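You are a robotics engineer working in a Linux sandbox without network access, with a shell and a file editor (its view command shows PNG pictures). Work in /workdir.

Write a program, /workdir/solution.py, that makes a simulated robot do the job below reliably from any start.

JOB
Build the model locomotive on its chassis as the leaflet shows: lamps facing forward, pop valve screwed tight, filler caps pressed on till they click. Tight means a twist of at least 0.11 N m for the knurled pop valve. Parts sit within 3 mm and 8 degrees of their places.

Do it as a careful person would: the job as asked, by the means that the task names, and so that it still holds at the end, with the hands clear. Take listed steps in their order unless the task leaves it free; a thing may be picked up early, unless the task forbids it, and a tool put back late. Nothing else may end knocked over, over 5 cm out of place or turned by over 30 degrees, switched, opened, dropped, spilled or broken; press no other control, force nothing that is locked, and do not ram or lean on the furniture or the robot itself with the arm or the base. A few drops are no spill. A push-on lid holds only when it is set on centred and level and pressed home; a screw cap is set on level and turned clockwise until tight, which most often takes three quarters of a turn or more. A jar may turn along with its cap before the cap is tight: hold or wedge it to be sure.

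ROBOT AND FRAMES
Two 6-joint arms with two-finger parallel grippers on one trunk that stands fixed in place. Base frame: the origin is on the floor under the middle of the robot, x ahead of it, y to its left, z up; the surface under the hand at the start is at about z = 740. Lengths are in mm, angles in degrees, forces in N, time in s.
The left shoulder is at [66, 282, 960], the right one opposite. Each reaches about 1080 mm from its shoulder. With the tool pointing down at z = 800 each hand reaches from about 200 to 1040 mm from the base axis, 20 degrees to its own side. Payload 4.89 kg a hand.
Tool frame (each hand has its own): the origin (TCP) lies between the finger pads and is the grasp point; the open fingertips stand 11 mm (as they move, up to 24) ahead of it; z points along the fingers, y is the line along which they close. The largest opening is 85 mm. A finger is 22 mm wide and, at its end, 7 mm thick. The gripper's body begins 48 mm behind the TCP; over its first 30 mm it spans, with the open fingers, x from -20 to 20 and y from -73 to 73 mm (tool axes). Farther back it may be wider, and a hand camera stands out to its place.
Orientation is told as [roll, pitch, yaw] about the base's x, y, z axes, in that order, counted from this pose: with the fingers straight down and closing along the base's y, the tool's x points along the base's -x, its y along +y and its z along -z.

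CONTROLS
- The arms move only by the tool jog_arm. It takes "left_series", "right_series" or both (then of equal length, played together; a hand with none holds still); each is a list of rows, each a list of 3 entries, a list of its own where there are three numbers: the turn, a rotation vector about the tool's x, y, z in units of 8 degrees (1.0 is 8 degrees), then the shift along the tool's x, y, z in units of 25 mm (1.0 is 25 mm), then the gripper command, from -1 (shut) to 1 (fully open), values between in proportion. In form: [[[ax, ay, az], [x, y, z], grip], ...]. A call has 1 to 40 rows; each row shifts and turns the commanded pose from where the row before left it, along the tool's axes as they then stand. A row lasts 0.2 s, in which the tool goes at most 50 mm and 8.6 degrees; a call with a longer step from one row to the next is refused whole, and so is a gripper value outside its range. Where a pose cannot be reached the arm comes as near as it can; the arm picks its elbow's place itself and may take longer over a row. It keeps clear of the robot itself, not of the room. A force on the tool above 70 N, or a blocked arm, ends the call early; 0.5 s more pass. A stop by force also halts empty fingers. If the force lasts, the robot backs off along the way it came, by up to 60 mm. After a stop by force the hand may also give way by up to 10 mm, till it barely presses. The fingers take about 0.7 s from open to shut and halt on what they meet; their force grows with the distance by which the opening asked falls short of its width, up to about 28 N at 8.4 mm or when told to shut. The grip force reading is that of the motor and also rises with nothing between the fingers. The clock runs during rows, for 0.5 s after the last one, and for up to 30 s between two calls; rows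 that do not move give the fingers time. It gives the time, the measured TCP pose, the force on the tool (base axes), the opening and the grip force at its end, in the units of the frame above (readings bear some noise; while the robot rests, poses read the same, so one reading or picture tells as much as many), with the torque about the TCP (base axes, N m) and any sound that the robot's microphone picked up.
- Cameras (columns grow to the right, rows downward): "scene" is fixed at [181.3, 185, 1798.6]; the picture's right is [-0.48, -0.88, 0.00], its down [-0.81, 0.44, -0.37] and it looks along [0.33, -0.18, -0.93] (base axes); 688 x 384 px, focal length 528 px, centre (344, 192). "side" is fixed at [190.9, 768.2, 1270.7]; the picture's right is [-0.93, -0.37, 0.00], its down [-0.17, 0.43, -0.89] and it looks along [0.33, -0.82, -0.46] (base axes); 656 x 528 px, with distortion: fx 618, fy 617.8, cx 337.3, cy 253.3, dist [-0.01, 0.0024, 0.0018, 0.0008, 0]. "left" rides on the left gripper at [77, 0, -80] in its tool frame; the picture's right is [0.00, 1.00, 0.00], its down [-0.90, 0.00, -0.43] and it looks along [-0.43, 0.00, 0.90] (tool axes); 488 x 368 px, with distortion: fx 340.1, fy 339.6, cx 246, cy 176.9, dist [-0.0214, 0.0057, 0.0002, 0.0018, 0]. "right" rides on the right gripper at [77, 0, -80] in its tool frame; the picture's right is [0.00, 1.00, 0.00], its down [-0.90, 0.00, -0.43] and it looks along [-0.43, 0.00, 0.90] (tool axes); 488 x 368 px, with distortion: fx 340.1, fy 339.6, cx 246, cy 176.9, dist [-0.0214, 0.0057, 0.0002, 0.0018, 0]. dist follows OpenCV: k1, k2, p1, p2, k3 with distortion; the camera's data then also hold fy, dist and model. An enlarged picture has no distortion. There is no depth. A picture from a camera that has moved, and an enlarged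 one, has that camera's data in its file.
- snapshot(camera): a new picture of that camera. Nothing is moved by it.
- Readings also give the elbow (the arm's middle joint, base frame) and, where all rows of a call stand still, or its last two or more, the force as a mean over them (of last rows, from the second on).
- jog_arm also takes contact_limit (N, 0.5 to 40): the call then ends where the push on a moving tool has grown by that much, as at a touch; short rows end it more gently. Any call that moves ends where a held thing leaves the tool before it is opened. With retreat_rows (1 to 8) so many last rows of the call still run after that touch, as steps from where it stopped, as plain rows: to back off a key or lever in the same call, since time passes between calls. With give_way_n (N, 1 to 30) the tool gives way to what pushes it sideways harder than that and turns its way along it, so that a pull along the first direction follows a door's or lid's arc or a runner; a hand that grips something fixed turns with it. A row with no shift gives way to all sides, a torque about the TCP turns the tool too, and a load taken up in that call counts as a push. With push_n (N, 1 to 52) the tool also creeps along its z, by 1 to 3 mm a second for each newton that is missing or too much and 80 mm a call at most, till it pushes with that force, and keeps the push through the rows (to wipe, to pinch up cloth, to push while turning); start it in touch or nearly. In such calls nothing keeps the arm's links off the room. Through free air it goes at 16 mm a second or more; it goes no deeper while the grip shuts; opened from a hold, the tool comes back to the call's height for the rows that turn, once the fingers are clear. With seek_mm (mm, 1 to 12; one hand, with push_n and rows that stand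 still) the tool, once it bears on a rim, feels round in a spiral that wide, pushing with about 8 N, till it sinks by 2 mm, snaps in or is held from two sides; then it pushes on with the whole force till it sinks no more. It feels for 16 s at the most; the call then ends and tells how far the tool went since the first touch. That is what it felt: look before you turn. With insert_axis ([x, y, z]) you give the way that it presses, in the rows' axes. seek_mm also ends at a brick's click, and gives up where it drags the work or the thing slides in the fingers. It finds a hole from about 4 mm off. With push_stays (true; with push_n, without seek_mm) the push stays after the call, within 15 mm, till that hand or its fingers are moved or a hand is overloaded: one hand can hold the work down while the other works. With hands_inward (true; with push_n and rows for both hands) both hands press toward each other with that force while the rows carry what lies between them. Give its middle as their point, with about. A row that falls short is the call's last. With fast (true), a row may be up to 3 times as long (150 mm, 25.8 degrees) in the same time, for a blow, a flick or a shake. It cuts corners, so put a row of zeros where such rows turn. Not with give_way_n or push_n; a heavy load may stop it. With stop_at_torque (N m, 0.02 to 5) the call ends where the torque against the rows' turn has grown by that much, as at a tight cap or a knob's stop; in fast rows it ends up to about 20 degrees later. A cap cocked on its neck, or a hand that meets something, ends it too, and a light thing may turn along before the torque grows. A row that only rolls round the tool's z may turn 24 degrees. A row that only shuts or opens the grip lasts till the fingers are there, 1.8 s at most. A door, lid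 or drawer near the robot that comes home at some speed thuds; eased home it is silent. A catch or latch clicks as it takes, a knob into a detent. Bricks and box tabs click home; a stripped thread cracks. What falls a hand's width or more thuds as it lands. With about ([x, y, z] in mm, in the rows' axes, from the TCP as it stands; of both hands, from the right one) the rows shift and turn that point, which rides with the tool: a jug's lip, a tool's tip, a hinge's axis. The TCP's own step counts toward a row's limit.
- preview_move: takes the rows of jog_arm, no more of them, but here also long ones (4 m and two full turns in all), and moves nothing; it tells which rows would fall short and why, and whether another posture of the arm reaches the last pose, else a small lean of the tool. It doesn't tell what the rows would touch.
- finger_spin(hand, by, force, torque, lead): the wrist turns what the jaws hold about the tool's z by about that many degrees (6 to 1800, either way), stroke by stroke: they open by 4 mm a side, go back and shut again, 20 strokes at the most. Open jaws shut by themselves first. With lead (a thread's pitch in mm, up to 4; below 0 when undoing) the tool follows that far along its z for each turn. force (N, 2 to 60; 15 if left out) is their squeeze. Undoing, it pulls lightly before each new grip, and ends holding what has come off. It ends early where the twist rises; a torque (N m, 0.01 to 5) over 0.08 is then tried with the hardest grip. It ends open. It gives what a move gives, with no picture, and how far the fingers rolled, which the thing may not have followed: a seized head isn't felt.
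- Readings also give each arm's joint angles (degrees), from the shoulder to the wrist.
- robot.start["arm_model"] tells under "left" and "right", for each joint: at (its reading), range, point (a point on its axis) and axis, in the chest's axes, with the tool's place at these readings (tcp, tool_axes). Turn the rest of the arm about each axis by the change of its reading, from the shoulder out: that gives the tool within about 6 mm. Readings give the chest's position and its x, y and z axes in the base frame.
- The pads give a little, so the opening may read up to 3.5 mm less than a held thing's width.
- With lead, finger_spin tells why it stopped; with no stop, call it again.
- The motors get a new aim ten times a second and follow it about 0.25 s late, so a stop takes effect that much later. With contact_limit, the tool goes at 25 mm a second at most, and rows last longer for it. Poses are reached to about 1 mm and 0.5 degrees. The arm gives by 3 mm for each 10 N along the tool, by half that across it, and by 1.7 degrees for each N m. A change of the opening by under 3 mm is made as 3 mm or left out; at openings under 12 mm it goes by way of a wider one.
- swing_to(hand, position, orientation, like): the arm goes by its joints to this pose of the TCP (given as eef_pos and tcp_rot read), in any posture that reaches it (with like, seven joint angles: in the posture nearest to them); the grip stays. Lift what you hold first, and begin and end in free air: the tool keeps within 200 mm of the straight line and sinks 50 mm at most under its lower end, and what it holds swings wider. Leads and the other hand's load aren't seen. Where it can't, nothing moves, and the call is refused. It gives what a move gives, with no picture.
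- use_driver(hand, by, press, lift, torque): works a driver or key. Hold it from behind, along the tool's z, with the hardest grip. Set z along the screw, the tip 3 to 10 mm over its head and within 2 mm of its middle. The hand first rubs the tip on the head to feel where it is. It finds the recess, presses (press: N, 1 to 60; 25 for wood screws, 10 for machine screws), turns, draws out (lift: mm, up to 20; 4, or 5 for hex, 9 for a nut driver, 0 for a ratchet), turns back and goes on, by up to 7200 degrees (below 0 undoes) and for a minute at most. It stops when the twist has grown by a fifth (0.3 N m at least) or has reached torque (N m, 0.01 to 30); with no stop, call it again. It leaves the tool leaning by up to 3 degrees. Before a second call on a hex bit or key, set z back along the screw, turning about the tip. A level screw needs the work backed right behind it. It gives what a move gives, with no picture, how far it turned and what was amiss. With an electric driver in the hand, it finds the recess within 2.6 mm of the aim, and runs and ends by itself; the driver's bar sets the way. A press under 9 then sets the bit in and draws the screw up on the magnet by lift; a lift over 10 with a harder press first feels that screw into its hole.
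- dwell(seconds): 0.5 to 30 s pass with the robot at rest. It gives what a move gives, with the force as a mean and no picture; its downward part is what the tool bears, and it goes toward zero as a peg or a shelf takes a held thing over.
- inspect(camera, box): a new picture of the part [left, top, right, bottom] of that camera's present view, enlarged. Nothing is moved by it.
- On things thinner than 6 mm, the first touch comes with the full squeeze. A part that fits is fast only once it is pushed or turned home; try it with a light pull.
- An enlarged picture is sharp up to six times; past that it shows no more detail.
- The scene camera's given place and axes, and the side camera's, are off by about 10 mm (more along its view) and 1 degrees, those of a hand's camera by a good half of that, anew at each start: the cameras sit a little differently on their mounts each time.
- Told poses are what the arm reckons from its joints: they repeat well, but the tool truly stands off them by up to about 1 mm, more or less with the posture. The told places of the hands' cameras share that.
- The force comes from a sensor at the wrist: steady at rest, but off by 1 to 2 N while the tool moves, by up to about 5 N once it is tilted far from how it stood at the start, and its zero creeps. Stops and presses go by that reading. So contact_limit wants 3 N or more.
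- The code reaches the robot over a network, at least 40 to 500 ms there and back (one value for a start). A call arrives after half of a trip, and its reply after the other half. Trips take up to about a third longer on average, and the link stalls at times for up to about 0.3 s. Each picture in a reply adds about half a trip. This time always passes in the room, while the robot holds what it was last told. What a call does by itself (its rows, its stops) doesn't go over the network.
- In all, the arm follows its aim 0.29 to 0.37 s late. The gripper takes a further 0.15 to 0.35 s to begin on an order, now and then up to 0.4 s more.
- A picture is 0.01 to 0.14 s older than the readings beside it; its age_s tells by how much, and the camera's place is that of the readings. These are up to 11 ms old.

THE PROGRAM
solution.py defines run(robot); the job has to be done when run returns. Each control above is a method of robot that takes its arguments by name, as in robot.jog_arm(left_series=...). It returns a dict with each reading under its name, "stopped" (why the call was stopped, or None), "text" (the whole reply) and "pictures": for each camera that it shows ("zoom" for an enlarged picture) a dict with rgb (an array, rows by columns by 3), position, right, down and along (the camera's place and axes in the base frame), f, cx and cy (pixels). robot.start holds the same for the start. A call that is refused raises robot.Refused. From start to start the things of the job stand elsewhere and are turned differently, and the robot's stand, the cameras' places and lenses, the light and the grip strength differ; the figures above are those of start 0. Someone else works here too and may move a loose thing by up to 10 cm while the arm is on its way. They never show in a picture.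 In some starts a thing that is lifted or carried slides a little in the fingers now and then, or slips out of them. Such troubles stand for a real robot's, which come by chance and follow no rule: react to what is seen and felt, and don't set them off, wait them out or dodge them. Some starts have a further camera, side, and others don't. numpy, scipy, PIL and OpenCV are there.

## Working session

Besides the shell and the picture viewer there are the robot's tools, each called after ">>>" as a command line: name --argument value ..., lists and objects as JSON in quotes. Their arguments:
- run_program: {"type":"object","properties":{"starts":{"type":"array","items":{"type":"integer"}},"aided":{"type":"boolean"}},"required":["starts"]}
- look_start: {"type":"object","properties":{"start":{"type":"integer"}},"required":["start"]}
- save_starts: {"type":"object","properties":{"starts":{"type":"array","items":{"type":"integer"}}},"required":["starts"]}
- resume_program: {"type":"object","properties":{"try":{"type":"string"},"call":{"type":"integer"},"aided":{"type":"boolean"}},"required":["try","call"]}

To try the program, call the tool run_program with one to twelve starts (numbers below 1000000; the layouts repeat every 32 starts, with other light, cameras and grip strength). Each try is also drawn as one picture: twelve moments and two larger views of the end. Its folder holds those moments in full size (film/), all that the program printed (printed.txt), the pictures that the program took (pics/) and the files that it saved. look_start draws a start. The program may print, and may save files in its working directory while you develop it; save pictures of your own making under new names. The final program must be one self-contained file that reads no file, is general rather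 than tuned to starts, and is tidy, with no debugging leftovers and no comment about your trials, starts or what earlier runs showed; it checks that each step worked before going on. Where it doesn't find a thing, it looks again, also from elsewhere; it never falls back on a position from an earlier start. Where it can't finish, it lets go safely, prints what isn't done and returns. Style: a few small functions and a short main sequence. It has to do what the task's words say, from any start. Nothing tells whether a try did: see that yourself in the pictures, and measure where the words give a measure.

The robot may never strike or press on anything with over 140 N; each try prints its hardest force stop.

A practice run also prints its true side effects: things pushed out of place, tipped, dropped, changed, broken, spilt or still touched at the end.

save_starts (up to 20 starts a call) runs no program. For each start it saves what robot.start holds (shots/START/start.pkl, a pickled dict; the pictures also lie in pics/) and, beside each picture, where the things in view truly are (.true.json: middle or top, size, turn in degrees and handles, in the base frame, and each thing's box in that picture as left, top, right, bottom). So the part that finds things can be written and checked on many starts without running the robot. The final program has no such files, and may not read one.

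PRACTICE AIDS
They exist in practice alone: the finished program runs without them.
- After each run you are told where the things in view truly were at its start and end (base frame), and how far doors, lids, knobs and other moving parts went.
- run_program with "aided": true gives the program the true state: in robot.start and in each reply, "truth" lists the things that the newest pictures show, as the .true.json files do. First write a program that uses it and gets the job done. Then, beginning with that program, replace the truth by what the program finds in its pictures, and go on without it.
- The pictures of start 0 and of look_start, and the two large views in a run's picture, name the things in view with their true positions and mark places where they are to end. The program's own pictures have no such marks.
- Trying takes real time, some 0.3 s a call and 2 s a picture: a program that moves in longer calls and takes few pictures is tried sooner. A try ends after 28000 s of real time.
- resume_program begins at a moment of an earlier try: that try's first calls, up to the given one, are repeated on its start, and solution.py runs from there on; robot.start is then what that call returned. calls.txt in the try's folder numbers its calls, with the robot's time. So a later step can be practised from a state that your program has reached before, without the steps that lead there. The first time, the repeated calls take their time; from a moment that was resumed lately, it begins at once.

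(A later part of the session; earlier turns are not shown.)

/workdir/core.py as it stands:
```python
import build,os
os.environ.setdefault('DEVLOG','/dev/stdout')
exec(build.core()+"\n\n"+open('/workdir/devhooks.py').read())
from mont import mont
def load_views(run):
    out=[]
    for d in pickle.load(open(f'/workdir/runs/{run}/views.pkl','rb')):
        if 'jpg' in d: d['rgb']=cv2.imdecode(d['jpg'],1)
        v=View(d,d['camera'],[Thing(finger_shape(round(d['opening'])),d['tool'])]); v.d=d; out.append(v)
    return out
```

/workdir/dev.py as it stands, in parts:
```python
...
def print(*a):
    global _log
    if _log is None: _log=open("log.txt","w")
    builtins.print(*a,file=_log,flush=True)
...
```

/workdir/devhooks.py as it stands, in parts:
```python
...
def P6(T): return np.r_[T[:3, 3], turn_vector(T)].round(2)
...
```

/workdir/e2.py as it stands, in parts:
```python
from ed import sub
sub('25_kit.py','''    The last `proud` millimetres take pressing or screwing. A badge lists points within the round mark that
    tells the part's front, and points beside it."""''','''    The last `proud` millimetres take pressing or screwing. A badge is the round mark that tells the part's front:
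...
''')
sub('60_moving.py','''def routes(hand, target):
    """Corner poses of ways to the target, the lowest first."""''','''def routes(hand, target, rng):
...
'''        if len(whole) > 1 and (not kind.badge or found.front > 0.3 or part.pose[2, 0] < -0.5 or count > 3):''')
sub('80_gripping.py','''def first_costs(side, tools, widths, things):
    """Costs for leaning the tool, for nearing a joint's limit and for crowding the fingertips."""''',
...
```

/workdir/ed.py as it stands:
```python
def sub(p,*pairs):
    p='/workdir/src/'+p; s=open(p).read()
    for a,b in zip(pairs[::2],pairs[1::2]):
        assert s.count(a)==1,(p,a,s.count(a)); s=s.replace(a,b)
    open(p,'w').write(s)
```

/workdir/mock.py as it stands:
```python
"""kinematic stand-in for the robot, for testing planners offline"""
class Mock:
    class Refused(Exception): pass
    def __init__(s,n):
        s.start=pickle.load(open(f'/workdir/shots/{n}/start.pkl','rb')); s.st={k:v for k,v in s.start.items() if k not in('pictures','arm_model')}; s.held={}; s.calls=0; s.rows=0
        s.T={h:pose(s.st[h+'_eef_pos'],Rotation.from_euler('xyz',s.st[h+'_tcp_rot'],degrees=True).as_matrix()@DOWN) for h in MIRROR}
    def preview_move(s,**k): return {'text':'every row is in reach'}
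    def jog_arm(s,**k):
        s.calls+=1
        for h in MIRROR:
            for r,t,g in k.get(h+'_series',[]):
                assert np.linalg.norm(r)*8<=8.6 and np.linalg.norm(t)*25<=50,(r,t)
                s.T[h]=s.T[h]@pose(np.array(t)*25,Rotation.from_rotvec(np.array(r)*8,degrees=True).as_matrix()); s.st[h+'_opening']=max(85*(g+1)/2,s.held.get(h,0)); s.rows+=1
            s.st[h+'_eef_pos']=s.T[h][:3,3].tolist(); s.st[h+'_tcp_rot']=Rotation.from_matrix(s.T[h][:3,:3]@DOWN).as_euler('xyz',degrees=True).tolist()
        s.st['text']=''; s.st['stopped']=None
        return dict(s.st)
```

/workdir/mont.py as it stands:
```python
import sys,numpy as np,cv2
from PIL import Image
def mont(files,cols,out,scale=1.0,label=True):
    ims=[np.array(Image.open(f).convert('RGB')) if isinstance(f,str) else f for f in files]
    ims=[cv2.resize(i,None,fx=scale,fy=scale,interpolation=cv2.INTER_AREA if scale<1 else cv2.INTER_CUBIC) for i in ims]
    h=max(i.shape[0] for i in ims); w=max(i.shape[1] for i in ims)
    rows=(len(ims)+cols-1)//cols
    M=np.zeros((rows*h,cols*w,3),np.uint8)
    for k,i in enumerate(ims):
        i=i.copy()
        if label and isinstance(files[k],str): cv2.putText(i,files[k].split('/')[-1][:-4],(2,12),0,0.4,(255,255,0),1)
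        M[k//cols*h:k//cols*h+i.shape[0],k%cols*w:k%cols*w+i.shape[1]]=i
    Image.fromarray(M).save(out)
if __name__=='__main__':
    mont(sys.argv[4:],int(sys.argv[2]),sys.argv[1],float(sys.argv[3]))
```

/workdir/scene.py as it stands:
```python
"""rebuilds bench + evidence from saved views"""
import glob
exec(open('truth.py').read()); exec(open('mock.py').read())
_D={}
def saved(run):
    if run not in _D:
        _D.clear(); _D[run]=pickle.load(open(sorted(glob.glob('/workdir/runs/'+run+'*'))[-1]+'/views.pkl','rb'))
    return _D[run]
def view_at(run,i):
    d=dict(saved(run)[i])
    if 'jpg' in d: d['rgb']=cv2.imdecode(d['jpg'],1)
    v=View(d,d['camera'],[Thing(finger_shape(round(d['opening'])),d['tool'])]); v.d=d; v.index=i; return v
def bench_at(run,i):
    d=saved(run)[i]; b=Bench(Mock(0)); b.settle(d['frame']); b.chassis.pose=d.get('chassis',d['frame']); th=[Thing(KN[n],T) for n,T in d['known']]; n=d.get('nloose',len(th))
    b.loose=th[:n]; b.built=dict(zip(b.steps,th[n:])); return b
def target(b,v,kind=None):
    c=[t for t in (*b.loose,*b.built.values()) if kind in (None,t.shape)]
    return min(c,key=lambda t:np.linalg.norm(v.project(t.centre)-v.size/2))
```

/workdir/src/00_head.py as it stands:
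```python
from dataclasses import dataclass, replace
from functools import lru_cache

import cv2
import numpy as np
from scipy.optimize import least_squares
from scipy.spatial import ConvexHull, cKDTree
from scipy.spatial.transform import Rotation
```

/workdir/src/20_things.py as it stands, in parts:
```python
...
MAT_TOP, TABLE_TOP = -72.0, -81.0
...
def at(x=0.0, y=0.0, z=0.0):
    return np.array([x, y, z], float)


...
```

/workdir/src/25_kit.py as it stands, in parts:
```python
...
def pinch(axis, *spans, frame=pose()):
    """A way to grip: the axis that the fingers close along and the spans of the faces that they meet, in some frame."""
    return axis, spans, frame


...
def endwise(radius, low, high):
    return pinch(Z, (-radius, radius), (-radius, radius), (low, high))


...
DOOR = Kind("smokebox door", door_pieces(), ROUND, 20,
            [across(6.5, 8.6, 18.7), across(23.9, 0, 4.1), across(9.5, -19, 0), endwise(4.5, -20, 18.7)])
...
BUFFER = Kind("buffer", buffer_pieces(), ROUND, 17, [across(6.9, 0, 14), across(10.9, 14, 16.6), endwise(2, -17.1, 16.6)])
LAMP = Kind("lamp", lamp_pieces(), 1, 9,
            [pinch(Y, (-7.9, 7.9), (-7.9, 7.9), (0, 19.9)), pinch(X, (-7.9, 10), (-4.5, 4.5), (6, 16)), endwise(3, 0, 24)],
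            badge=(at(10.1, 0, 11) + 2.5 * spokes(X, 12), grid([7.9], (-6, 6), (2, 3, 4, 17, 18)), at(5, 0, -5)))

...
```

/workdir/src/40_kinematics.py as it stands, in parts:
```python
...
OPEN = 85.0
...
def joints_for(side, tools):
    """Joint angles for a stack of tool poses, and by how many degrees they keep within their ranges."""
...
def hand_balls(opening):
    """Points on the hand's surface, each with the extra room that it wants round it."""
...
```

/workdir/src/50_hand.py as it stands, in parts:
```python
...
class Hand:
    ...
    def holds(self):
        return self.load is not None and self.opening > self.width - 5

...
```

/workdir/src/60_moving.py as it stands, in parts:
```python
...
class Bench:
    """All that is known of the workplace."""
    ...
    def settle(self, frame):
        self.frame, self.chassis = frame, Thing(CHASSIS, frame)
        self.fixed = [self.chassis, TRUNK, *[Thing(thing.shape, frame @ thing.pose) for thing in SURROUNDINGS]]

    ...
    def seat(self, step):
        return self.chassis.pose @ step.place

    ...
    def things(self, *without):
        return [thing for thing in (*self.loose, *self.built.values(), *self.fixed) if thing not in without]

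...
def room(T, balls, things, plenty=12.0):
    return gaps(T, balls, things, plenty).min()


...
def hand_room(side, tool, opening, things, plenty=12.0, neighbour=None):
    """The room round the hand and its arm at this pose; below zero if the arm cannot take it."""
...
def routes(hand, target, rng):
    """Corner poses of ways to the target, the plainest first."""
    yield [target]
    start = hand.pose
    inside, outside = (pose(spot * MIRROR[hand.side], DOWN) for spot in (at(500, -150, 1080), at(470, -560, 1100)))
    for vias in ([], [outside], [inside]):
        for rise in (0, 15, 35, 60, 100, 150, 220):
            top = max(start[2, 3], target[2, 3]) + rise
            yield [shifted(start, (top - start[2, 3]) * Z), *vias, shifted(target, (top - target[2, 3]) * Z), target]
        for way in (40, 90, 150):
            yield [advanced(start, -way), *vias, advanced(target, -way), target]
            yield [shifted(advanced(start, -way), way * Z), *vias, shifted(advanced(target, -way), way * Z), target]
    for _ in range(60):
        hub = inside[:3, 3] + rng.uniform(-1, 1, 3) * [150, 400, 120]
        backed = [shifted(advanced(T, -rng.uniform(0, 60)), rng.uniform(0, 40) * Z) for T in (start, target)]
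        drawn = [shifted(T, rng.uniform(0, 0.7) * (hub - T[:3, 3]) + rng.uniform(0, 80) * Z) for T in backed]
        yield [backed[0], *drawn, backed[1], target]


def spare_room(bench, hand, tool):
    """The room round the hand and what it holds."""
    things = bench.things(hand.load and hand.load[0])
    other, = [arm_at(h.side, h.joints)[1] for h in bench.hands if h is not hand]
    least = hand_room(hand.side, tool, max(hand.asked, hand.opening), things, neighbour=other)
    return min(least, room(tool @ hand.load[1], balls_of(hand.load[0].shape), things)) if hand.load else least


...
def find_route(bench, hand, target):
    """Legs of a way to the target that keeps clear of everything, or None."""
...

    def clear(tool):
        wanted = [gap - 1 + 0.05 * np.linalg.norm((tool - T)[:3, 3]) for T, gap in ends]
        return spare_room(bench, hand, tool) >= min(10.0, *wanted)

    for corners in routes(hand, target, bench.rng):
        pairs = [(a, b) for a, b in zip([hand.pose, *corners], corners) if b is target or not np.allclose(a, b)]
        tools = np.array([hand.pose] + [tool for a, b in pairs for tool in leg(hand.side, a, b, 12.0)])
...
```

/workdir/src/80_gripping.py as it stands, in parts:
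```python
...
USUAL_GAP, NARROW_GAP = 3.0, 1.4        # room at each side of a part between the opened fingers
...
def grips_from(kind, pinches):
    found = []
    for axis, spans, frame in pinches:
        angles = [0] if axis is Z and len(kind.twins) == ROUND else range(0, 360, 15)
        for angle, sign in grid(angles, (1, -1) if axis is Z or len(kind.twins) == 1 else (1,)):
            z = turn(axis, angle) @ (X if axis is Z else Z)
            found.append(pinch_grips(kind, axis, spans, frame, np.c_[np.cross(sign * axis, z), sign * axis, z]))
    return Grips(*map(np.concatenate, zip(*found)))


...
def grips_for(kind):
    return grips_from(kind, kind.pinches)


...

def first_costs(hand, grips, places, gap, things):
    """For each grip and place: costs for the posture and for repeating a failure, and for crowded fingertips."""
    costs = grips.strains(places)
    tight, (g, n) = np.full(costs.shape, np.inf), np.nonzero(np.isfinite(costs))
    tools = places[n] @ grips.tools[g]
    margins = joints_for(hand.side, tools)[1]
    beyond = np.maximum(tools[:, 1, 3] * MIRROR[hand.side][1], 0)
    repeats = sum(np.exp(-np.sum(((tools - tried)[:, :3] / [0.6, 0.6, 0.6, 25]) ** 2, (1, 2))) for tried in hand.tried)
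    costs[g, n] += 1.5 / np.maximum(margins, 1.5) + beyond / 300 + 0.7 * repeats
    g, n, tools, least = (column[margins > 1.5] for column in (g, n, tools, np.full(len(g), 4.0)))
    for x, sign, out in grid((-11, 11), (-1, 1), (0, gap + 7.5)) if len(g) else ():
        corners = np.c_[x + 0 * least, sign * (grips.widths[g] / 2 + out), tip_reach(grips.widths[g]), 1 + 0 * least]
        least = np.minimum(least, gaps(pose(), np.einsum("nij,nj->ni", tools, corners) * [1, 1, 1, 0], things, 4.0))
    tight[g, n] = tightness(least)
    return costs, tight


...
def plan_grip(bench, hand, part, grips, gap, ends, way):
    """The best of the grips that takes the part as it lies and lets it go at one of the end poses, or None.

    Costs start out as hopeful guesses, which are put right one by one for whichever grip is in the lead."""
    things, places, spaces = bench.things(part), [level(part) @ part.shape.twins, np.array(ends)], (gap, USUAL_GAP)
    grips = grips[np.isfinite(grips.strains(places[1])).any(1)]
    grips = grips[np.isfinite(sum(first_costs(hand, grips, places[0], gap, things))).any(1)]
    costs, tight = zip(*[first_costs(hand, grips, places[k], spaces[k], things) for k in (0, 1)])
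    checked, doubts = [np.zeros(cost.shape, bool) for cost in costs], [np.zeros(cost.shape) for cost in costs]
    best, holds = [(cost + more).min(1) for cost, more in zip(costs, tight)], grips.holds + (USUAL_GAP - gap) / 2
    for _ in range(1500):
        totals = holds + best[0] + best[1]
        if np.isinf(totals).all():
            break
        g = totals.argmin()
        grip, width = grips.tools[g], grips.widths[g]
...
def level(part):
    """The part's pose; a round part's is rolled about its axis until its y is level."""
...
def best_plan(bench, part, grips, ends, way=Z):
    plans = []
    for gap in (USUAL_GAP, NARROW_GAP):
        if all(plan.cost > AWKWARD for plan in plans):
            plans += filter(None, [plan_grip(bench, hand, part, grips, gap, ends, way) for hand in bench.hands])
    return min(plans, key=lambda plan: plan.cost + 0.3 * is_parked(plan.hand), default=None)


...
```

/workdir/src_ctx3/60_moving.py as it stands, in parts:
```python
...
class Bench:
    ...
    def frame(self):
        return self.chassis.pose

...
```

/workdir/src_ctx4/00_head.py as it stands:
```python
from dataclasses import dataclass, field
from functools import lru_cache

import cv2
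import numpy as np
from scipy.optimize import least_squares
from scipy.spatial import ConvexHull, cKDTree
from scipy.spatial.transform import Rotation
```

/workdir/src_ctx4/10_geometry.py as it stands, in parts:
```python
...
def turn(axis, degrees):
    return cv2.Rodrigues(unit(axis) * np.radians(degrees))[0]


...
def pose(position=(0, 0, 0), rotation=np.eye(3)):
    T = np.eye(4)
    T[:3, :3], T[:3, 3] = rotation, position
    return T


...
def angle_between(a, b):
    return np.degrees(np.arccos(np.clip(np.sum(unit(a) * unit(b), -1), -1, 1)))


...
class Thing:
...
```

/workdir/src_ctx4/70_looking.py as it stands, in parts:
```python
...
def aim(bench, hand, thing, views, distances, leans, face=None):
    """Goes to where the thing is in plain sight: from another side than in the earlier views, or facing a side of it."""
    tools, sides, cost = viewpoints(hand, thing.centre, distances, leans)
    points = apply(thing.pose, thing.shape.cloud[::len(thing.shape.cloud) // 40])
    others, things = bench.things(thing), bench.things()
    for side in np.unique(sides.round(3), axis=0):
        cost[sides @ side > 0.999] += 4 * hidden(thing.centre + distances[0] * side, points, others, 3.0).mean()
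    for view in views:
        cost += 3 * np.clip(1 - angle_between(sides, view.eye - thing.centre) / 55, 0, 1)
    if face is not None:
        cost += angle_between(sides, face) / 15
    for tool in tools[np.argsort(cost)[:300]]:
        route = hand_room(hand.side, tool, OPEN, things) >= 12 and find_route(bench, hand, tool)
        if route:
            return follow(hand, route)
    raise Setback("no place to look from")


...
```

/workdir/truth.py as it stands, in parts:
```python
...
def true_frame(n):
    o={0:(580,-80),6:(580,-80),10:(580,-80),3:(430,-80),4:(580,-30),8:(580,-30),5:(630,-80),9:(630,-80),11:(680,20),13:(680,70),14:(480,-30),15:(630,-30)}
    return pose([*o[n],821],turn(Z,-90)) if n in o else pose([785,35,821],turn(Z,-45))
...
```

```bash
cd /workdir; export OMP_NUM_THREADS=1 OPENBLAS_NUM_THREADS=1; python3 - <<'E'
from ed import sub
sub('60_moving.py',
'''    def clear(tool):
        wanted = [gap - 1 + 0.05 * np.linalg.norm((tool - T)[:3, 3]) for T, gap in ends]
        return spare_room(bench, hand, tool) >= min(10.0, *wanted)

    for corners in routes(hand, target, bench.rng):
''','''    def clear(tool):
        wanted = [gap - 1 + 0.05 * np.linalg.norm((tool - T)[:3, 3]) for T, gap in ends]
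        return spare_room(bench, hand, tool) >= min(enough, *wanted)

    for enough, corners in ((enough, corners) for enough in (10.0, 5.0, 2.0) for corners in routes(hand, target, bench.rng)):
''','for _ in range(60):','for _ in range(30):')
sub('70_looking.py',
'''    for tool in tools[np.argsort(cost)[:300]]:
        route = hand_room(hand.side, tool, OPEN, things) >= 12 and find_route(bench, hand, tool)
''','''    for tool in islice((tool for tool in tools[np.argsort(cost)] if hand_room(hand.side, tool, OPEN, things) >= 12), 12):
        route = find_route(bench, hand, tool)
''')
sub('00_head.py','from functools import lru_cache\n','from functools import lru_cache\nfrom itertools import islice\n')
sub('80_gripping.py',
'''def first_costs(hand, grips, places, gap, things):''','''def first_costs(hand, grips, places, gap, way, things):''',
'''    margins = joints_for(hand.side, tools)[1]
''','''    margins = np.min([joints_for(hand.side, pose(offset) @ tools)[1] for offset in (O, 45 * way + 20 * Z)], axis=0)
''',
'''    things, places, spaces = bench.things(part), [level(part) @ part.shape.twins, np.array(ends)], (gap, USUAL_GAP)
''','''    things, places = bench.things(part), [level(part) @ part.shape.twins, np.array(ends)]
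    spaces, ways = (gap, USUAL_GAP), (Z, way)
''',
'places[0], gap, things','places[0], gap, Z, things','places[k], spaces[k], things','places[k], spaces[k], ways[k], things')
E
cat > t29.py <<'E'
import core,sys
from core import *
exec(open('scene.py').read())
for n in map(int,sys.argv[1:]):
    b=Bench(Mock(0)); b.settle(true_frame(n)); print('frame',n,P6(b.frame))
    for s in b.steps:
        kind=s.kind; up=X if kind in (DOOR,BUFFER) else Z; rest=max(kind.rests,key=lambda r:r[2,:3]@up); out=[]
        for yaw in (0,130):
            part=Thing(kind,b.frame@pose(at(-20,-140,MAT_TOP),turn(Z,yaw))@rest); b.loose=[part]; goal=b.seat(s)
            p=best_plan(b,part,grips_for(kind),goal@kind.twins,goal[:3,2])
            out.append(p and '%s %.1f w%.0f lean %.0f %.0f m%.0f'%(p.hand.side,p.cost,p.width,*[angle_between((T@p.grip)[:3,2],-Z) for T in (p.start,p.end)],joints_for(p.hand.side,p.end@p.grip)[1]))
        print('  ',kind.name,out); b.built[s]=Thing(kind,b.seat(s))
E
python3 t29.py 1 3
```

```text
frame 1 [785.  35. 821.   0.   0. -45.]
   side tank ['left 1.1 w24 lean 0 0 m38', 'left 1.1 w24 lean 0 0 m38']
   side tank ['right 1.0 w24 lean 0 0 m43', 'right 1.0 w24 lean 0 0 m43']
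   filler cap ['left 2.4 w16 lean 0 0 m36', 'left 2.4 w16 lean 0 0 m36']
   filler cap ['right 2.2 w16 lean 0 0 m41', 'right 2.2 w16 lean 0 0 m41']
   boiler ['right 2.5 w60 lean 0 0 m26', 'left 2.6 w60 lean 0 0 m37']
   smokebox ['right 1.2 w54 lean 0 0 m21', 'right 1.2 w54 lean 0 0 m21']
   chimney ['right 2.6 w23 lean 15 15 m23', 'right 2.6 w23 lean 15 15 m23']
   dome ['right 1.4 w28 lean 0 0 m22', 'right 1.4 w28 lean 0 0 m22']
   pop valve ['left 1.9 w20 lean 0 0 m44', 'left 1.9 w20 lean 0 0 m44']
   smokebox door ['right 2.5 w13 lean 22 21 m29', 'right 2.5 w13 lean 22 21 m29']
   gas tank ['left 0.9 w22 lean 0 0 m62', 'left 0.9 w22 lean 0 0 m62']
   coal bunker ['left 1.5 w8 lean 0 0 m63', 'left 1.5 w8 lean 0 0 m48']
   cab front ['left 1.2 w8 lean 0 0 m50', 'left 1.2 w8 lean 0 0 m50']
   cab roof ['left 1.1 w30 lean 0 0 m56', 'left 1.1 w30 lean 0 0 m56']
   buffer ['right 2.8 w22 lean 2 33 m38', 'right 2.8 w22 lean 2 33 m38']
   buffer ['right 2.6 w22 lean 2 21 m39', 'right 2.6 w22 lean 2 21 m39']
   lamp [None, None]
   lamp ['right 1.5 w18 lean 15 15 m52', 'right 1.6 w18 lean 15 15 m20']
frame 3 [430. -80. 821.   0.   0. -90.]
   side tank ['right 1.0 w24 lean 0 0 m40', 'right 1.0 w24 lean 0 0 m40']
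   side tank ['right 1.0 w24 lean 0 0 m31', 'right 1.0 w24 lean 0 0 m31']
   filler cap ['right 2.2 w16 lean 0 0 m42', 'right 2.2 w16 lean 0 0 m42']
   filler cap ['right 2.2 w16 lean 0 0 m33', 'right 2.2 w16 lean 0 0 m33']
   boiler ['right 2.4 w60 lean 0 0 m38', 'right 2.4 w60 lean 0 0 m38']
   smokebox ['right 1.2 w54 lean 0 0 m28', 'right 1.2 w54 lean 0 0 m28']
   chimney ['right 2.4 w23 lean 0 0 m34', 'right 2.4 w23 lean 0 0 m34']
   dome ['right 1.3 w28 lean 0 0 m37', 'right 1.3 w28 lean 0 0 m37']
   pop valve ['right 1.8 w20 lean 0 0 m42', 'right 1.8 w20 lean 0 0 m42']
   smokebox door ['right 2.5 w13 lean 7 30 m17', 'right 2.4 w13 lean 22 15 m21']
   gas tank ['right 0.8 w22 lean 0 0 m45', 'right 0.8 w22 lean 0 0 m45']
   coal bunker ['right 1.5 w8 lean 0 0 m53', 'right 1.5 w8 lean 0 0 m53']
   cab front ['right 1.1 w8 lean 0 0 m47', 'right 1.1 w8 lean 0 0 m47']
   cab roof ['right 1.0 w30 lean 0 0 m51', 'right 1.0 w30 lean 0 0 m51']
   buffer ['right 2.6 w22 lean 2 15 m21', 'right 2.6 w22 lean 2 15 m21']
   buffer ['right 2.7 w22 lean 2 15 m12', 'right 2.7 w22 lean 2 15 m12']
   lamp ['right 2.7 w16 lean 15 15 m25', 'right 1.5 w18 lean 15 15 m42']
   lamp ['right 1.7 w18 lean 15 15 m11', 'right 1.7 w18 lean 15 15 m11']
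```

```bash
cd /workdir; export OMP_NUM_THREADS=1 OPENBLAS_NUM_THREADS=1; cat > t30.py <<'E'
import core,sys
from core import *
exec(open('scene.py').read())
b=Bench(Mock(0)); b.settle(true_frame(1))
for s in b.steps[:16]: b.built[s]=Thing(s.kind,b.seat(s))
s=b.steps[16]; goal=b.seat(s); g=grips_for(LAMP); things=b.things()
print(goal[:3,3])
for hand in b.hands:
    tools=goal@g.tools; m0=joints_for(hand.side,tools)[1]; m1=joints_for(hand.side,pose(20*Z)@tools)[1]; m2=joints_for(hand.side,pose(65*Z)@tools)[1]
    seen={}
    for i in np.argsort(g.holds):
        if m0[i]<-14 or angle_between(tools[i,:3,2],-Z)>62: continue
        key=(g.widths[i],*g.tools[i,:3,2].round(2),*g.tools[i,:3,1].round(2))
        e=seen.setdefault(key,[])
        if len(e)<40: e.append((min(room(tools[i],hand_balls(round(w)),things) for w in (g.widths[i],g.widths[i]+6)),i))
    for k,e in seen.items():
        r,i=max(e); print(hand.side,np.array(k),'room %.1f hold %.1f margins %.0f %.0f %.0f'%(r,g.holds[i],m0[i],m1[i],m2[i]),joints_for(hand.side,tools[i])[0].round())
print(Mock(1).start['arm_model']['right'])
E
python3 t30.py | cut -c1-900
```

```text
[892.48 -14.5  821.6 ]
right [15.8  -0.26  0.   -0.97  0.   -1.    0.  ] room 0.3 hold 1.4 margins -14 -14 -14 [  14.   81.    0.   73.   77. -122.]
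right [15.8  -0.26  0.   -0.97  0.    1.    0.  ] room 0.3 hold 1.4 margins -14 -14 -14 [14. 81.  0. 73. 77. 58.]
right [15.8   0.26  0.   -0.97  0.   -1.    0.  ] room -10.6 hold 1.3 margins 5 2 -14 [  22.   72.   19.   97.  104. -114.]
right [15.8   0.26  0.   -0.97  0.    1.    0.  ] room -10.6 hold 1.3 margins 5 2 -14 [ 22.  72.  19.  97. 104.  66.]
right [15.8  -0.5   0.   -0.87  0.   -1.    0.  ] room 1.7 hold 1.2 margins -14 -14 -14 [  11.   82.    0.   63.   66. -128.]
right [15.8  -0.5   0.   -0.87  0.    1.    0.  ] room 1.7 hold 1.2 margins -14 -14 -14 [11. 82.  0. 63. 66. 52.]
right [15.8   0.5   0.   -0.87  0.   -1.    0.  ] room -11.3 hold 1.4 margins 16 14 10 [  25.   69.   30.  110.  118. -113.]
right [15.8   0.5   0.   -0.87  0.    1.    0.  ] room -11.3 hold 1.4 margins 16 14 10 [ 25.  69.  30. 110. 118.  67.]
right [15.8  -0.71  0.   -0.71  0.   -1.    0.  ] room 1.2 hold 1.1 margins -14 -14 -14 [   8.   83.    0.   52.   56. -137.]
right [15.8  -0.71  0.   -0.71  0.    1.    0.  ] room 1.2 hold 1.1 margins -14 -14 -14 [ 8. 83.  0. 52. 56. 43.]
right [15.8   0.71  0.   -0.71  0.    1.    0.  ] room -11.5 hold 1.5 margins 22 21 19 [ 29.  70.  36. 121. 133.  68.]
right [15.8   0.71  0.   -0.71  0.   -1.    0.  ] room -11.5 hold 1.5 margins 22 21 19 [  29.   70.   36.  121.  133. -112.]
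right [15.8  0.   0.  -1.   0.   1.   0. ] room -5.0 hold 1.1 margins -14 -14 -14 [17. 81.  0. 81. 90. 62.]
right [15.8  0.   0.  -1.   0.  -1.   0. ] room -5.0 hold 1.1 margins -14 -14 -14 [  17.   81.    0.   81.   90. -118.]
right [15.8   0.87  0.   -0.5   0.   -1.    0.  ] room -14.5 hold 1.4 margins 11 11 11 [  30.   76.   34.  135.  147. -118.]
right [15.8   0.87  0.   -0.5   0.    1.    0.  ] room -14.5 hold 1.4 margins 11 11 11 [ 30.  76.  34. 135. 147.  62.]
right [15.8  -0.87  0.   -0.5   0.   -1.    0.  ] room 3.0 hold 1.4 margins -14 -14 -14 [   6.   85.    0.   38.   48. -148.]
right [15.8  -0.87  0.   -0.5   0.    1.    0.  ] room 3.0 hold 1.4 margins -14 -14 -14 [ 6. 85.  0. 38. 48. 32.]
right [17.9   0.    0.71 -0.71  1.    0.    0.  ] room -13.0 hold 1.5 margins 13 13 13 [ 11.  57.  70. 167.  67. 155.]
right [17.9   0.    0.71 -0.71 -1.    0.    0.  ] room -13.0 hold 1.5 margins 45 45 45 [ 11.  56.  72. 168.  67. -26.]
right [17.9   0.   -0.71 -0.71  1.    0.    0.  ] room -6.3 hold 1.3 margins -14 -14 -14 [ 22.  83.   0.  41. 106. 163.]
right [17.9   0.   -0.71 -0.71 -1.    0.    0.  ] room 2.1 hold 1.3 margins -14 -14 -14 [ 22.  83.   0.  40. 106. -17.]
right [17.9   0.    0.5  -0.87 -1.    0.    0.  ] room -12.6 hold 1.3 margins 45 44 42 [ 14.  58.  59. 142.  75. -28.]
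right [17.9   0.    0.5  -0.87  1.    0.    0.  ] room -12.6 hold 1.3 margins 16 16 16 [ 14.  58.  59. 142.  75. 152.]
right [17.9   0.   -0.5  -0.87 -1.    0.    0.  ] room 3.1 hold 1.5 margins -14 -14 -14 [ 21.  81.   0.  53. 102. -21.]
right [17.9   0.   -0.5  -0.87  1.    0.    0.  ] room 3.1 hold 1.5 margins -14 -14 -14 [ 21.  81.   0.  53. 102. 159.]
right [17.9   0.   -0.26 -0.97 -1.    0.    0.  ] room 1.2 hold 1.5 margins -14 -14 -14 [ 20.  80.   0.  67.  96. -25.]
right [17.9   0.   -0.26 -0.97  1.    0.    0.  ] room 1.2 hold 1.5 margins -14 -14 -14 [ 20.  80.   0.  67.  96. 155.]
right [17.9   0.    0.26 -0.97  1.    0.    0.  ] room -8.7 hold 1.4 margins 16 16 16 [ 16.  63.  40. 116.  83. 152.]
right [17.9   0.    0.26 -0.97 -1.    0.    0.  ] room -8.7 hold 1.4 margins 26 25 21 [ 16.  63.  40. 116.  83. -28.]
right [17.9   0.    0.87 -0.5  -1.    0.    0.  ] room -13.0 hold 1.0 margins 38 38 38 [  9.  61.  75. 190.  60. -20.]
right [17.9   0.    0.87 -0.5   1.    0.    0.  ] room -13.0 hold 1.0 margins 8 8 8 [  9.  61.  75. 190.  60. 160.]
right [17.9   0.   -0.87 -0.5   1.    0.    0.  ] room -26.4 hold 1.3 margins -14 -14 -14 [ 22.  86.   0.  28. 109. 168.]
right [17.9   0.   -0.87 -0.5  -1.    0.    0.  ] room 1.9 hold 1.5 margins -14 -14 -14 [ 23.  85.   0.  27. 109. -12.]
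right [17.9  0.  -0.  -1.  -1.   0.   0. ] room -0.9 hold 1.2 margins -14 -14 -14 [ 18.  81.   0.  81.  90. -27.]
right [17.9  0.  -0.  -1.   1.   0.   0. ] room -0.9 hold 1.3 margins -14 -14 -14 [ 18.  81.   0.  81.  90. 153.]
left [15.8  -0.26  0.   -0.97  0.   -1.    0.  ] room 0.3 hold 1.4 margins -14 -14 -14 [ 21.  81.   0.  67.  96. 157.]
left [15.8  -0.26  0.   -0.97  0.    1.    0.  ] room 0.3 hold 1.4 margins -14 -14 -14 [ 21.  81.   0.  67.  96. -23.]
left [15.8   0.26  0.   -0.97  0.   -1.    0.  ] room -10.6 hold 1.3 margins 15 15 15 [ 17.  64.  38. 115.  83. 153.]
left [15.8   0.26  0.   -0.97  0.    1.    0.  ] room -10.6 hold 1.3 margins 24 23 18 [ 17.  64.  38. 115.  83. -27.]
left [15.8  -0.5   0.   -0.87  0.   -1.    0.  ] room 1.7 hold 1.2 margins -14 -14 -14 [ 23.  81.   0.  53. 101. 160.]
left [15.8  -0.5   0.   -0.87  0.    1.    0.  ] room 1.7 hold 1.2 margins -14 -14 -14 [ 23.  81.   0.  53. 101. -20.]
left [15.8   0.5   0.   -0.87  0.   -1.    0.  ] room -11.3 hold 1.4 margins 14 14 14 [ 16.  58.  56. 141.  76. 154.]
left [15.8   0.5   0.   -0.87  0.    1.    0.  ] room -11.3 hold 1.4 margins 42 41 39 [ 16.  58.  56. 141.  76. -26.]
left [15.8  -0.71  0.   -0.71  0.   -1.    0.  ] room 1.2 hold 1.1 margins -14 -14 -14 [ 24.  83.   0.  40. 105. 165.]
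left [15.8  -0.71  0.   -0.71  0.    1.    0.  ] room 1.2 hold 1.1 margins -14 -14 -14 [ 24.  83.   0.  40. 105. -15.]
left [15.8   0.71  0.   -0.71  0.    1.    0.  ] room -11.5 hold 1.5 margins 46 46 46 [ 13.  57.  69. 166.  68. -24.]
left [15.8   0.71  0.   -0.71  0.   -1.    0.  ] room -11.5 hold 1.5 margins 12 12 12 [ 13.  57.  69. 166.  68. 156.]
left [15.8  0.   0.  -1.   0.   1.   0. ] room -5.0 hold 1.1 margins -14 -14 -14 [ 20.  81.   0.  81.  90. -25.]
left [15.8  0.   0.  -1.   0.  -1.   0. ] room -5.0 hold 1.1 margins -14 -14 -14 [ 20.  81.   0.  81.  90. 155.]
left [15.8   0.87  0.   -0.5   0.   -1.    0.  ] room -14.5 hold 1.4 margins 6 6 6 [ 13.  65.  67. 187.  62. 162.]
left [15.8   0.87  0.   -0.5   0.    1.    0.  ] room -14.5 hold 1.4 margins 40 40 40 [ 13.  65.  67. 187.  62. -18.]
left [15.8  -0.87  0.   -0.5   0.   -1.    0.  ] room 3.0 hold 1.4 margins -14 -14 -14 [ 24.  85.   0.  27. 108. 169.]
left [15.8  -0.87  0.   -0.5   0.    1.    0.  ] room 3.0 hold 1.4 margins -14 -14 -14 [ 24.  85.   0.  27. 108. -11.]
left [17.9   0.    0.71 -0.71  1.    0.    0.  ] room -13.0 hold 1.5 margins 12 11 8 [  30.   75.   26.  115.  133. -111.]
left [17.9   0.    0.71 -0.71 -1.    0.    0.  ] room -13.0 hold 1.5 margins 13 12 9 [ 31.  75.  27. 115. 133.  70.]
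left [17.9   0.   -0.71 -0.71  1.    0.    0.  ] room -6.3 hold 1.3 margins -14 -14 -14 [  11.   84.    0.   54.   54. -134.]
left [17.9   0.   -0.71 -0.71 -1.    0.    0.  ] room 2.1 hold 1.3 margins -14 -14 -14 [10. 83.  0. 53. 55. 45.]
left [17.9   0.    0.5  -0.87 -1.    0.    0.  ] room -12.6 hold 1.3 margins 4 2 -7 [ 26.  76.  18. 104. 118.  69.]
left [17.9   0.    0.5  -0.87  1.    0.    0.  ] room -12.6 hold 1.3 margins 4 2 -7 [  26.   76.   18.  104.  118. -111.]
left [17.9   0.   -0.5  -0.87 -1.    0.    0.  ] room 3.1 hold 1.5 margins -14 -14 -14 [12. 82.  0. 64. 65. 53.]
left [17.9   0.   -0.5  -0.87  1.    0.    0.  ] room 3.1 hold 1.5 margins -14 -14 -14 [  12.   82.    0.   64.   65. -127.]
left [17.9   0.   -0.26 -0.97 -1.    0.    0.  ] room 1.2 hold 1.5 margins -14 -14 -14 [16. 81.  0. 73. 77. 60.]
left [17.9   0.   -0.26 -0.97  1.    0.    0.  ] room 1.2 hold 1.5 margins -14 -14 -14 [  16.   81.    0.   73.   77. -120.]
left [17.9   0.    0.26 -0.97  1.    0.    0.  ] room -8.7 hold 1.4 margins -14 -14 -14 [  23.   82.    0.   88.  104. -113.]
left [17.9   0.    0.26 -0.97 -1.    0.    0.  ] room -8.7 hold 1.4 margins -14 -14 -14 [ 23.  82.   0.  88. 104.  67.]
left [17.9   0.    0.87 -0.5  -1.    0.    0.  ] room -13.0 hold 1.0 margins 10 10 10 [ 33.  80.  27. 126. 148.  67.]
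left [17.9   0.    0.87 -0.5   1.    0.    0.  ] room -13.0 hold 1.0 margins 10 10 10 [  33.   80.   27.  126.  148. -113.]
left [17.9   0.   -0.87 -0.5   1.    0.    0.  ] room -26.4 hold 1.3 margins -14 -14 -14 [   9.   86.    0.   40.   45. -145.]
left [17.9   0.   -0.87 -0.5  -1.    0.    0.  ] room 1.9 hold 1.5 margins -14 -14 -14 [ 8. 85.  0. 39. 46. 34.]
left [17.9  0.  -0.  -1.  -1.   0.   0. ] room -0.9 hold 1.2 margins -14 -14 -14 [19. 81.  0. 81. 90. 64.]
left [17.9  0.  -0.  -1.   1.   0.   0. ] room -0.9 hold 1.3 margins -14 -14 -14 [  19.   81.    0.   81.   90. -116.]
{'at': [14.86, 11.17, 0.0, 88.14, 99.36, 90.01, 14.88], 'range': [[-170.0, 170.0], [-95.0, 112.0], [0.0, 0.0], [2.0, 164.0], [-66.0, 273.0], [-170.0, 170.0], [-175.0, 175.0]], 'point': [[60.0, -420.0, 0.0], [24.6, -286.6, 0.0], [24.6, -286.6, 0.0], [137.8, -392.1, 416.9], [511.7, -292.9, 353.5], [479.1, -170.1, 353.5], [575.8, -144.5, 253.6]], 'axis': [[0.0, 0.0, 1.0], [-0.2565, 0.9665, 0.0], [0.0, 0.0, 0.0], [-0.2565, 0.9665, 0.0], [0.2565, -0.9665, 0.0], [-0.9665, -0.2565, -0.0008], [0.0008, 0.0001, -1.0]], 'slides': [False, False, False, False, False, False, False], 'tcp': [576.0, -144.5, 111.5], 'tool_axes': [[-1.0, 0.0002, -0.0008], [0.0002, 1.0, 0.0001], [0.0008, 0.0001, -1.0]]}
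```

```bash
cd /workdir; export OMP_NUM_THREADS=1 OPENBLAS_NUM_THREADS=1; python3 - <<'E'
from ed import sub
sub('80_gripping.py','else range(0, 360, 15)\n','else [*range(0, 360, 15), 170, 175, 185, 190]\n')
sub('25_kit.py','''(6, 16)), endwise(3, 0, 24)],
''','''(6, 16)), endwise(3, 0, 24),
             *[pinch(Y, (0, 0), (-3.8, 3.8), (19.9, 24), frame=pose(O, turn(Z, yaw))) for yaw in range(0, 180, 15)]],
''')
E
python3 - <<'E'
s=open('/workdir/t29.py').read()
s=s.replace("for n in map(int,sys.argv[1:]):\n    b=Bench(Mock(0)); b.settle(true_frame(n))","for n in map(eval,sys.argv[1:]):\n    b=Bench(Mock(0)); b.settle(true_frame(n) if isinstance(n,int) else pose([*n[:2],821],turn(Z,n[2])))")
s=s.replace("print('  ',kind.name,out);","print(*['  ',kind.name,out]*(kind is LAMP or not all(o and float(o.split()[1])<3 for o in out)),end='');print(end='\\n'*(kind is LAMP or not all(o and float(o.split()[1])<3 for o in out)));")
open('/workdir/t29.py','w').write(s)
E
python3 t29.py 1 13 "730,70,-90" > o1.txt & python3 t29.py "785,-35,-135" "780,-80,-90" "380,-80,-90" > o2.txt; wait; cat o1.txt o2.txt
```

```text
frame 1 [785.  35. 821.   0.   0. -45.]
   lamp [None, None]
   lamp ['right 1.5 w18 lean 15 15 m52', 'right 1.6 w18 lean 15 15 m20']
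frame 13 [680.  70. 821.   0.   0. -90.]
   lamp ['right 2.8 w16 lean 15 15 m53', 'left 1.7 w18 lean 15 15 m25']
   lamp ['left 1.6 w18 lean 15 15 m60', 'left 1.7 w18 lean 15 15 m18']
frame (730, 70, -90) [730.  70. 821.   0.   0. -90.]
   lamp ['right 2.8 w16 lean 15 15 m53', 'right 1.9 w18 lean 15 15 m24']
   lamp ['left 1.6 w18 lean 15 15 m61', 'left 1.7 w18 lean 15 15 m16']
frame (785, -35, -135) [ 785.  -35.  821.   -0.   -0. -135.]
   lamp ['right 2.7 w16 lean 15 15 m59', 'right 1.8 w18 lean 15 15 m56']
   lamp ['left 1.7 w18 lean 15 15 m64', 'right 1.8 w18 lean 15 15 m54']
frame (780, -80, -90) [780. -80. 821.   0.   0. -90.]
   lamp ['right 3.2 w8 lean 5 5 m42', 'right 1.5 w18 lean 15 15 m26']
   lamp ['right 1.5 w18 lean 15 15 m61', 'right 1.6 w18 lean 15 15 m61']
frame (380, -80, -90) [380. -80. 821.   0.   0. -90.]
   buffer [None, 'right 3.6 w22 lean 15 15 m15']
   buffer [None, 'right 3.6 w22 lean 15 21 m16']
   lamp ['right 3.3 w8 lean 5 5 m28', 'right 3.3 w8 lean 5 5 m28']
   lamp ['right 1.8 w18 lean 15 15 m5', 'right 1.6 w18 lean 10 10 m8']
```

```bash
cd /workdir; export OMP_NUM_THREADS=1 OPENBLAS_NUM_THREADS=1; sed -i 's/if m0\[i\]<-14 or angle_between(tools\[i,:3,2\],-Z)>62: continue/if m0[i]<-13 or angle_between(tools[i,:3,2],-Z)>32: continue/; s/if len(e)<40/if len(e)<400/; /arm_model/d' t30.py; sed -i "s/r,i=max(e); print/r,i=max(e)\n        if r>-2: print/" t30.py; python3 t30.py | cut -c1-200
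```

```text
[892.48 -14.5  821.6 ]
right [17.9   0.    0.17 -0.98  1.    0.    0.  ] room -0.9 hold 2.3 margins 13 11 4 [ 17.  69.  27. 104.  85. 152.]
right [17.9   0.    0.17 -0.98 -1.    0.    0.  ] room -0.9 hold 2.3 margins 13 11 5 [ 17.  69.  27. 105.  85. -28.]
right [17.9   0.    0.09 -1.   -1.    0.    0.  ] room -0.6 hold 2.3 margins -8 -14 -14 [ 17.  78.   6.  89.  88. -28.]
right [17.9   0.    0.09 -1.    1.    0.    0.  ] room -0.6 hold 2.3 margins -8 -14 -14 [ 17.  78.   6.  89.  88. 152.]
right [ 7.6   0.04  0.08 -1.   -0.87  0.5   0.  ] room -1.3 hold 3.1 margins 5 2 -14 [18. 71. 19. 95. 90.  3.]
right [ 7.6   0.04  0.08 -1.    0.87 -0.5   0.  ] room -1.3 hold 3.1 margins -9 -9 -14 [  18.   71.   19.   95.   90. -177.]
right [ 7.6   0.06  0.06 -1.   -0.71  0.71  0.  ] room -1.5 hold 3.1 margins 3 -1 -14 [18. 72. 17. 94. 92. 18.]
right [ 7.6   0.06  0.06 -1.    0.71 -0.71  0.  ] room -1.5 hold 3.1 margins 3 -1 -14 [  18.   72.   17.   94.   92. -162.]
right [ 7.6   0.    0.09 -1.    1.   -0.    0.  ] room -1.1 hold 3.1 margins 4 1 -14 [ 17.  71.  18.  94.  88. 152.]
right [ 7.6   0.02  0.08 -1.   -0.97  0.26  0.  ] room 0.0 hold 3.1 margins 5 2 -14 [ 17.  71.  19.  95.  89. -13.]
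right [ 7.6   0.    0.09 -1.   -1.    0.    0.  ] room -1.1 hold 3.1 margins 4 1 -14 [ 17.  71.  18.  94.  88. -28.]
right [ 7.6   0.02  0.08 -1.    0.97 -0.26  0.  ] room 0.0 hold 3.1 margins 1 1 -14 [ 17.  71.  19.  95.  89. 167.]
```

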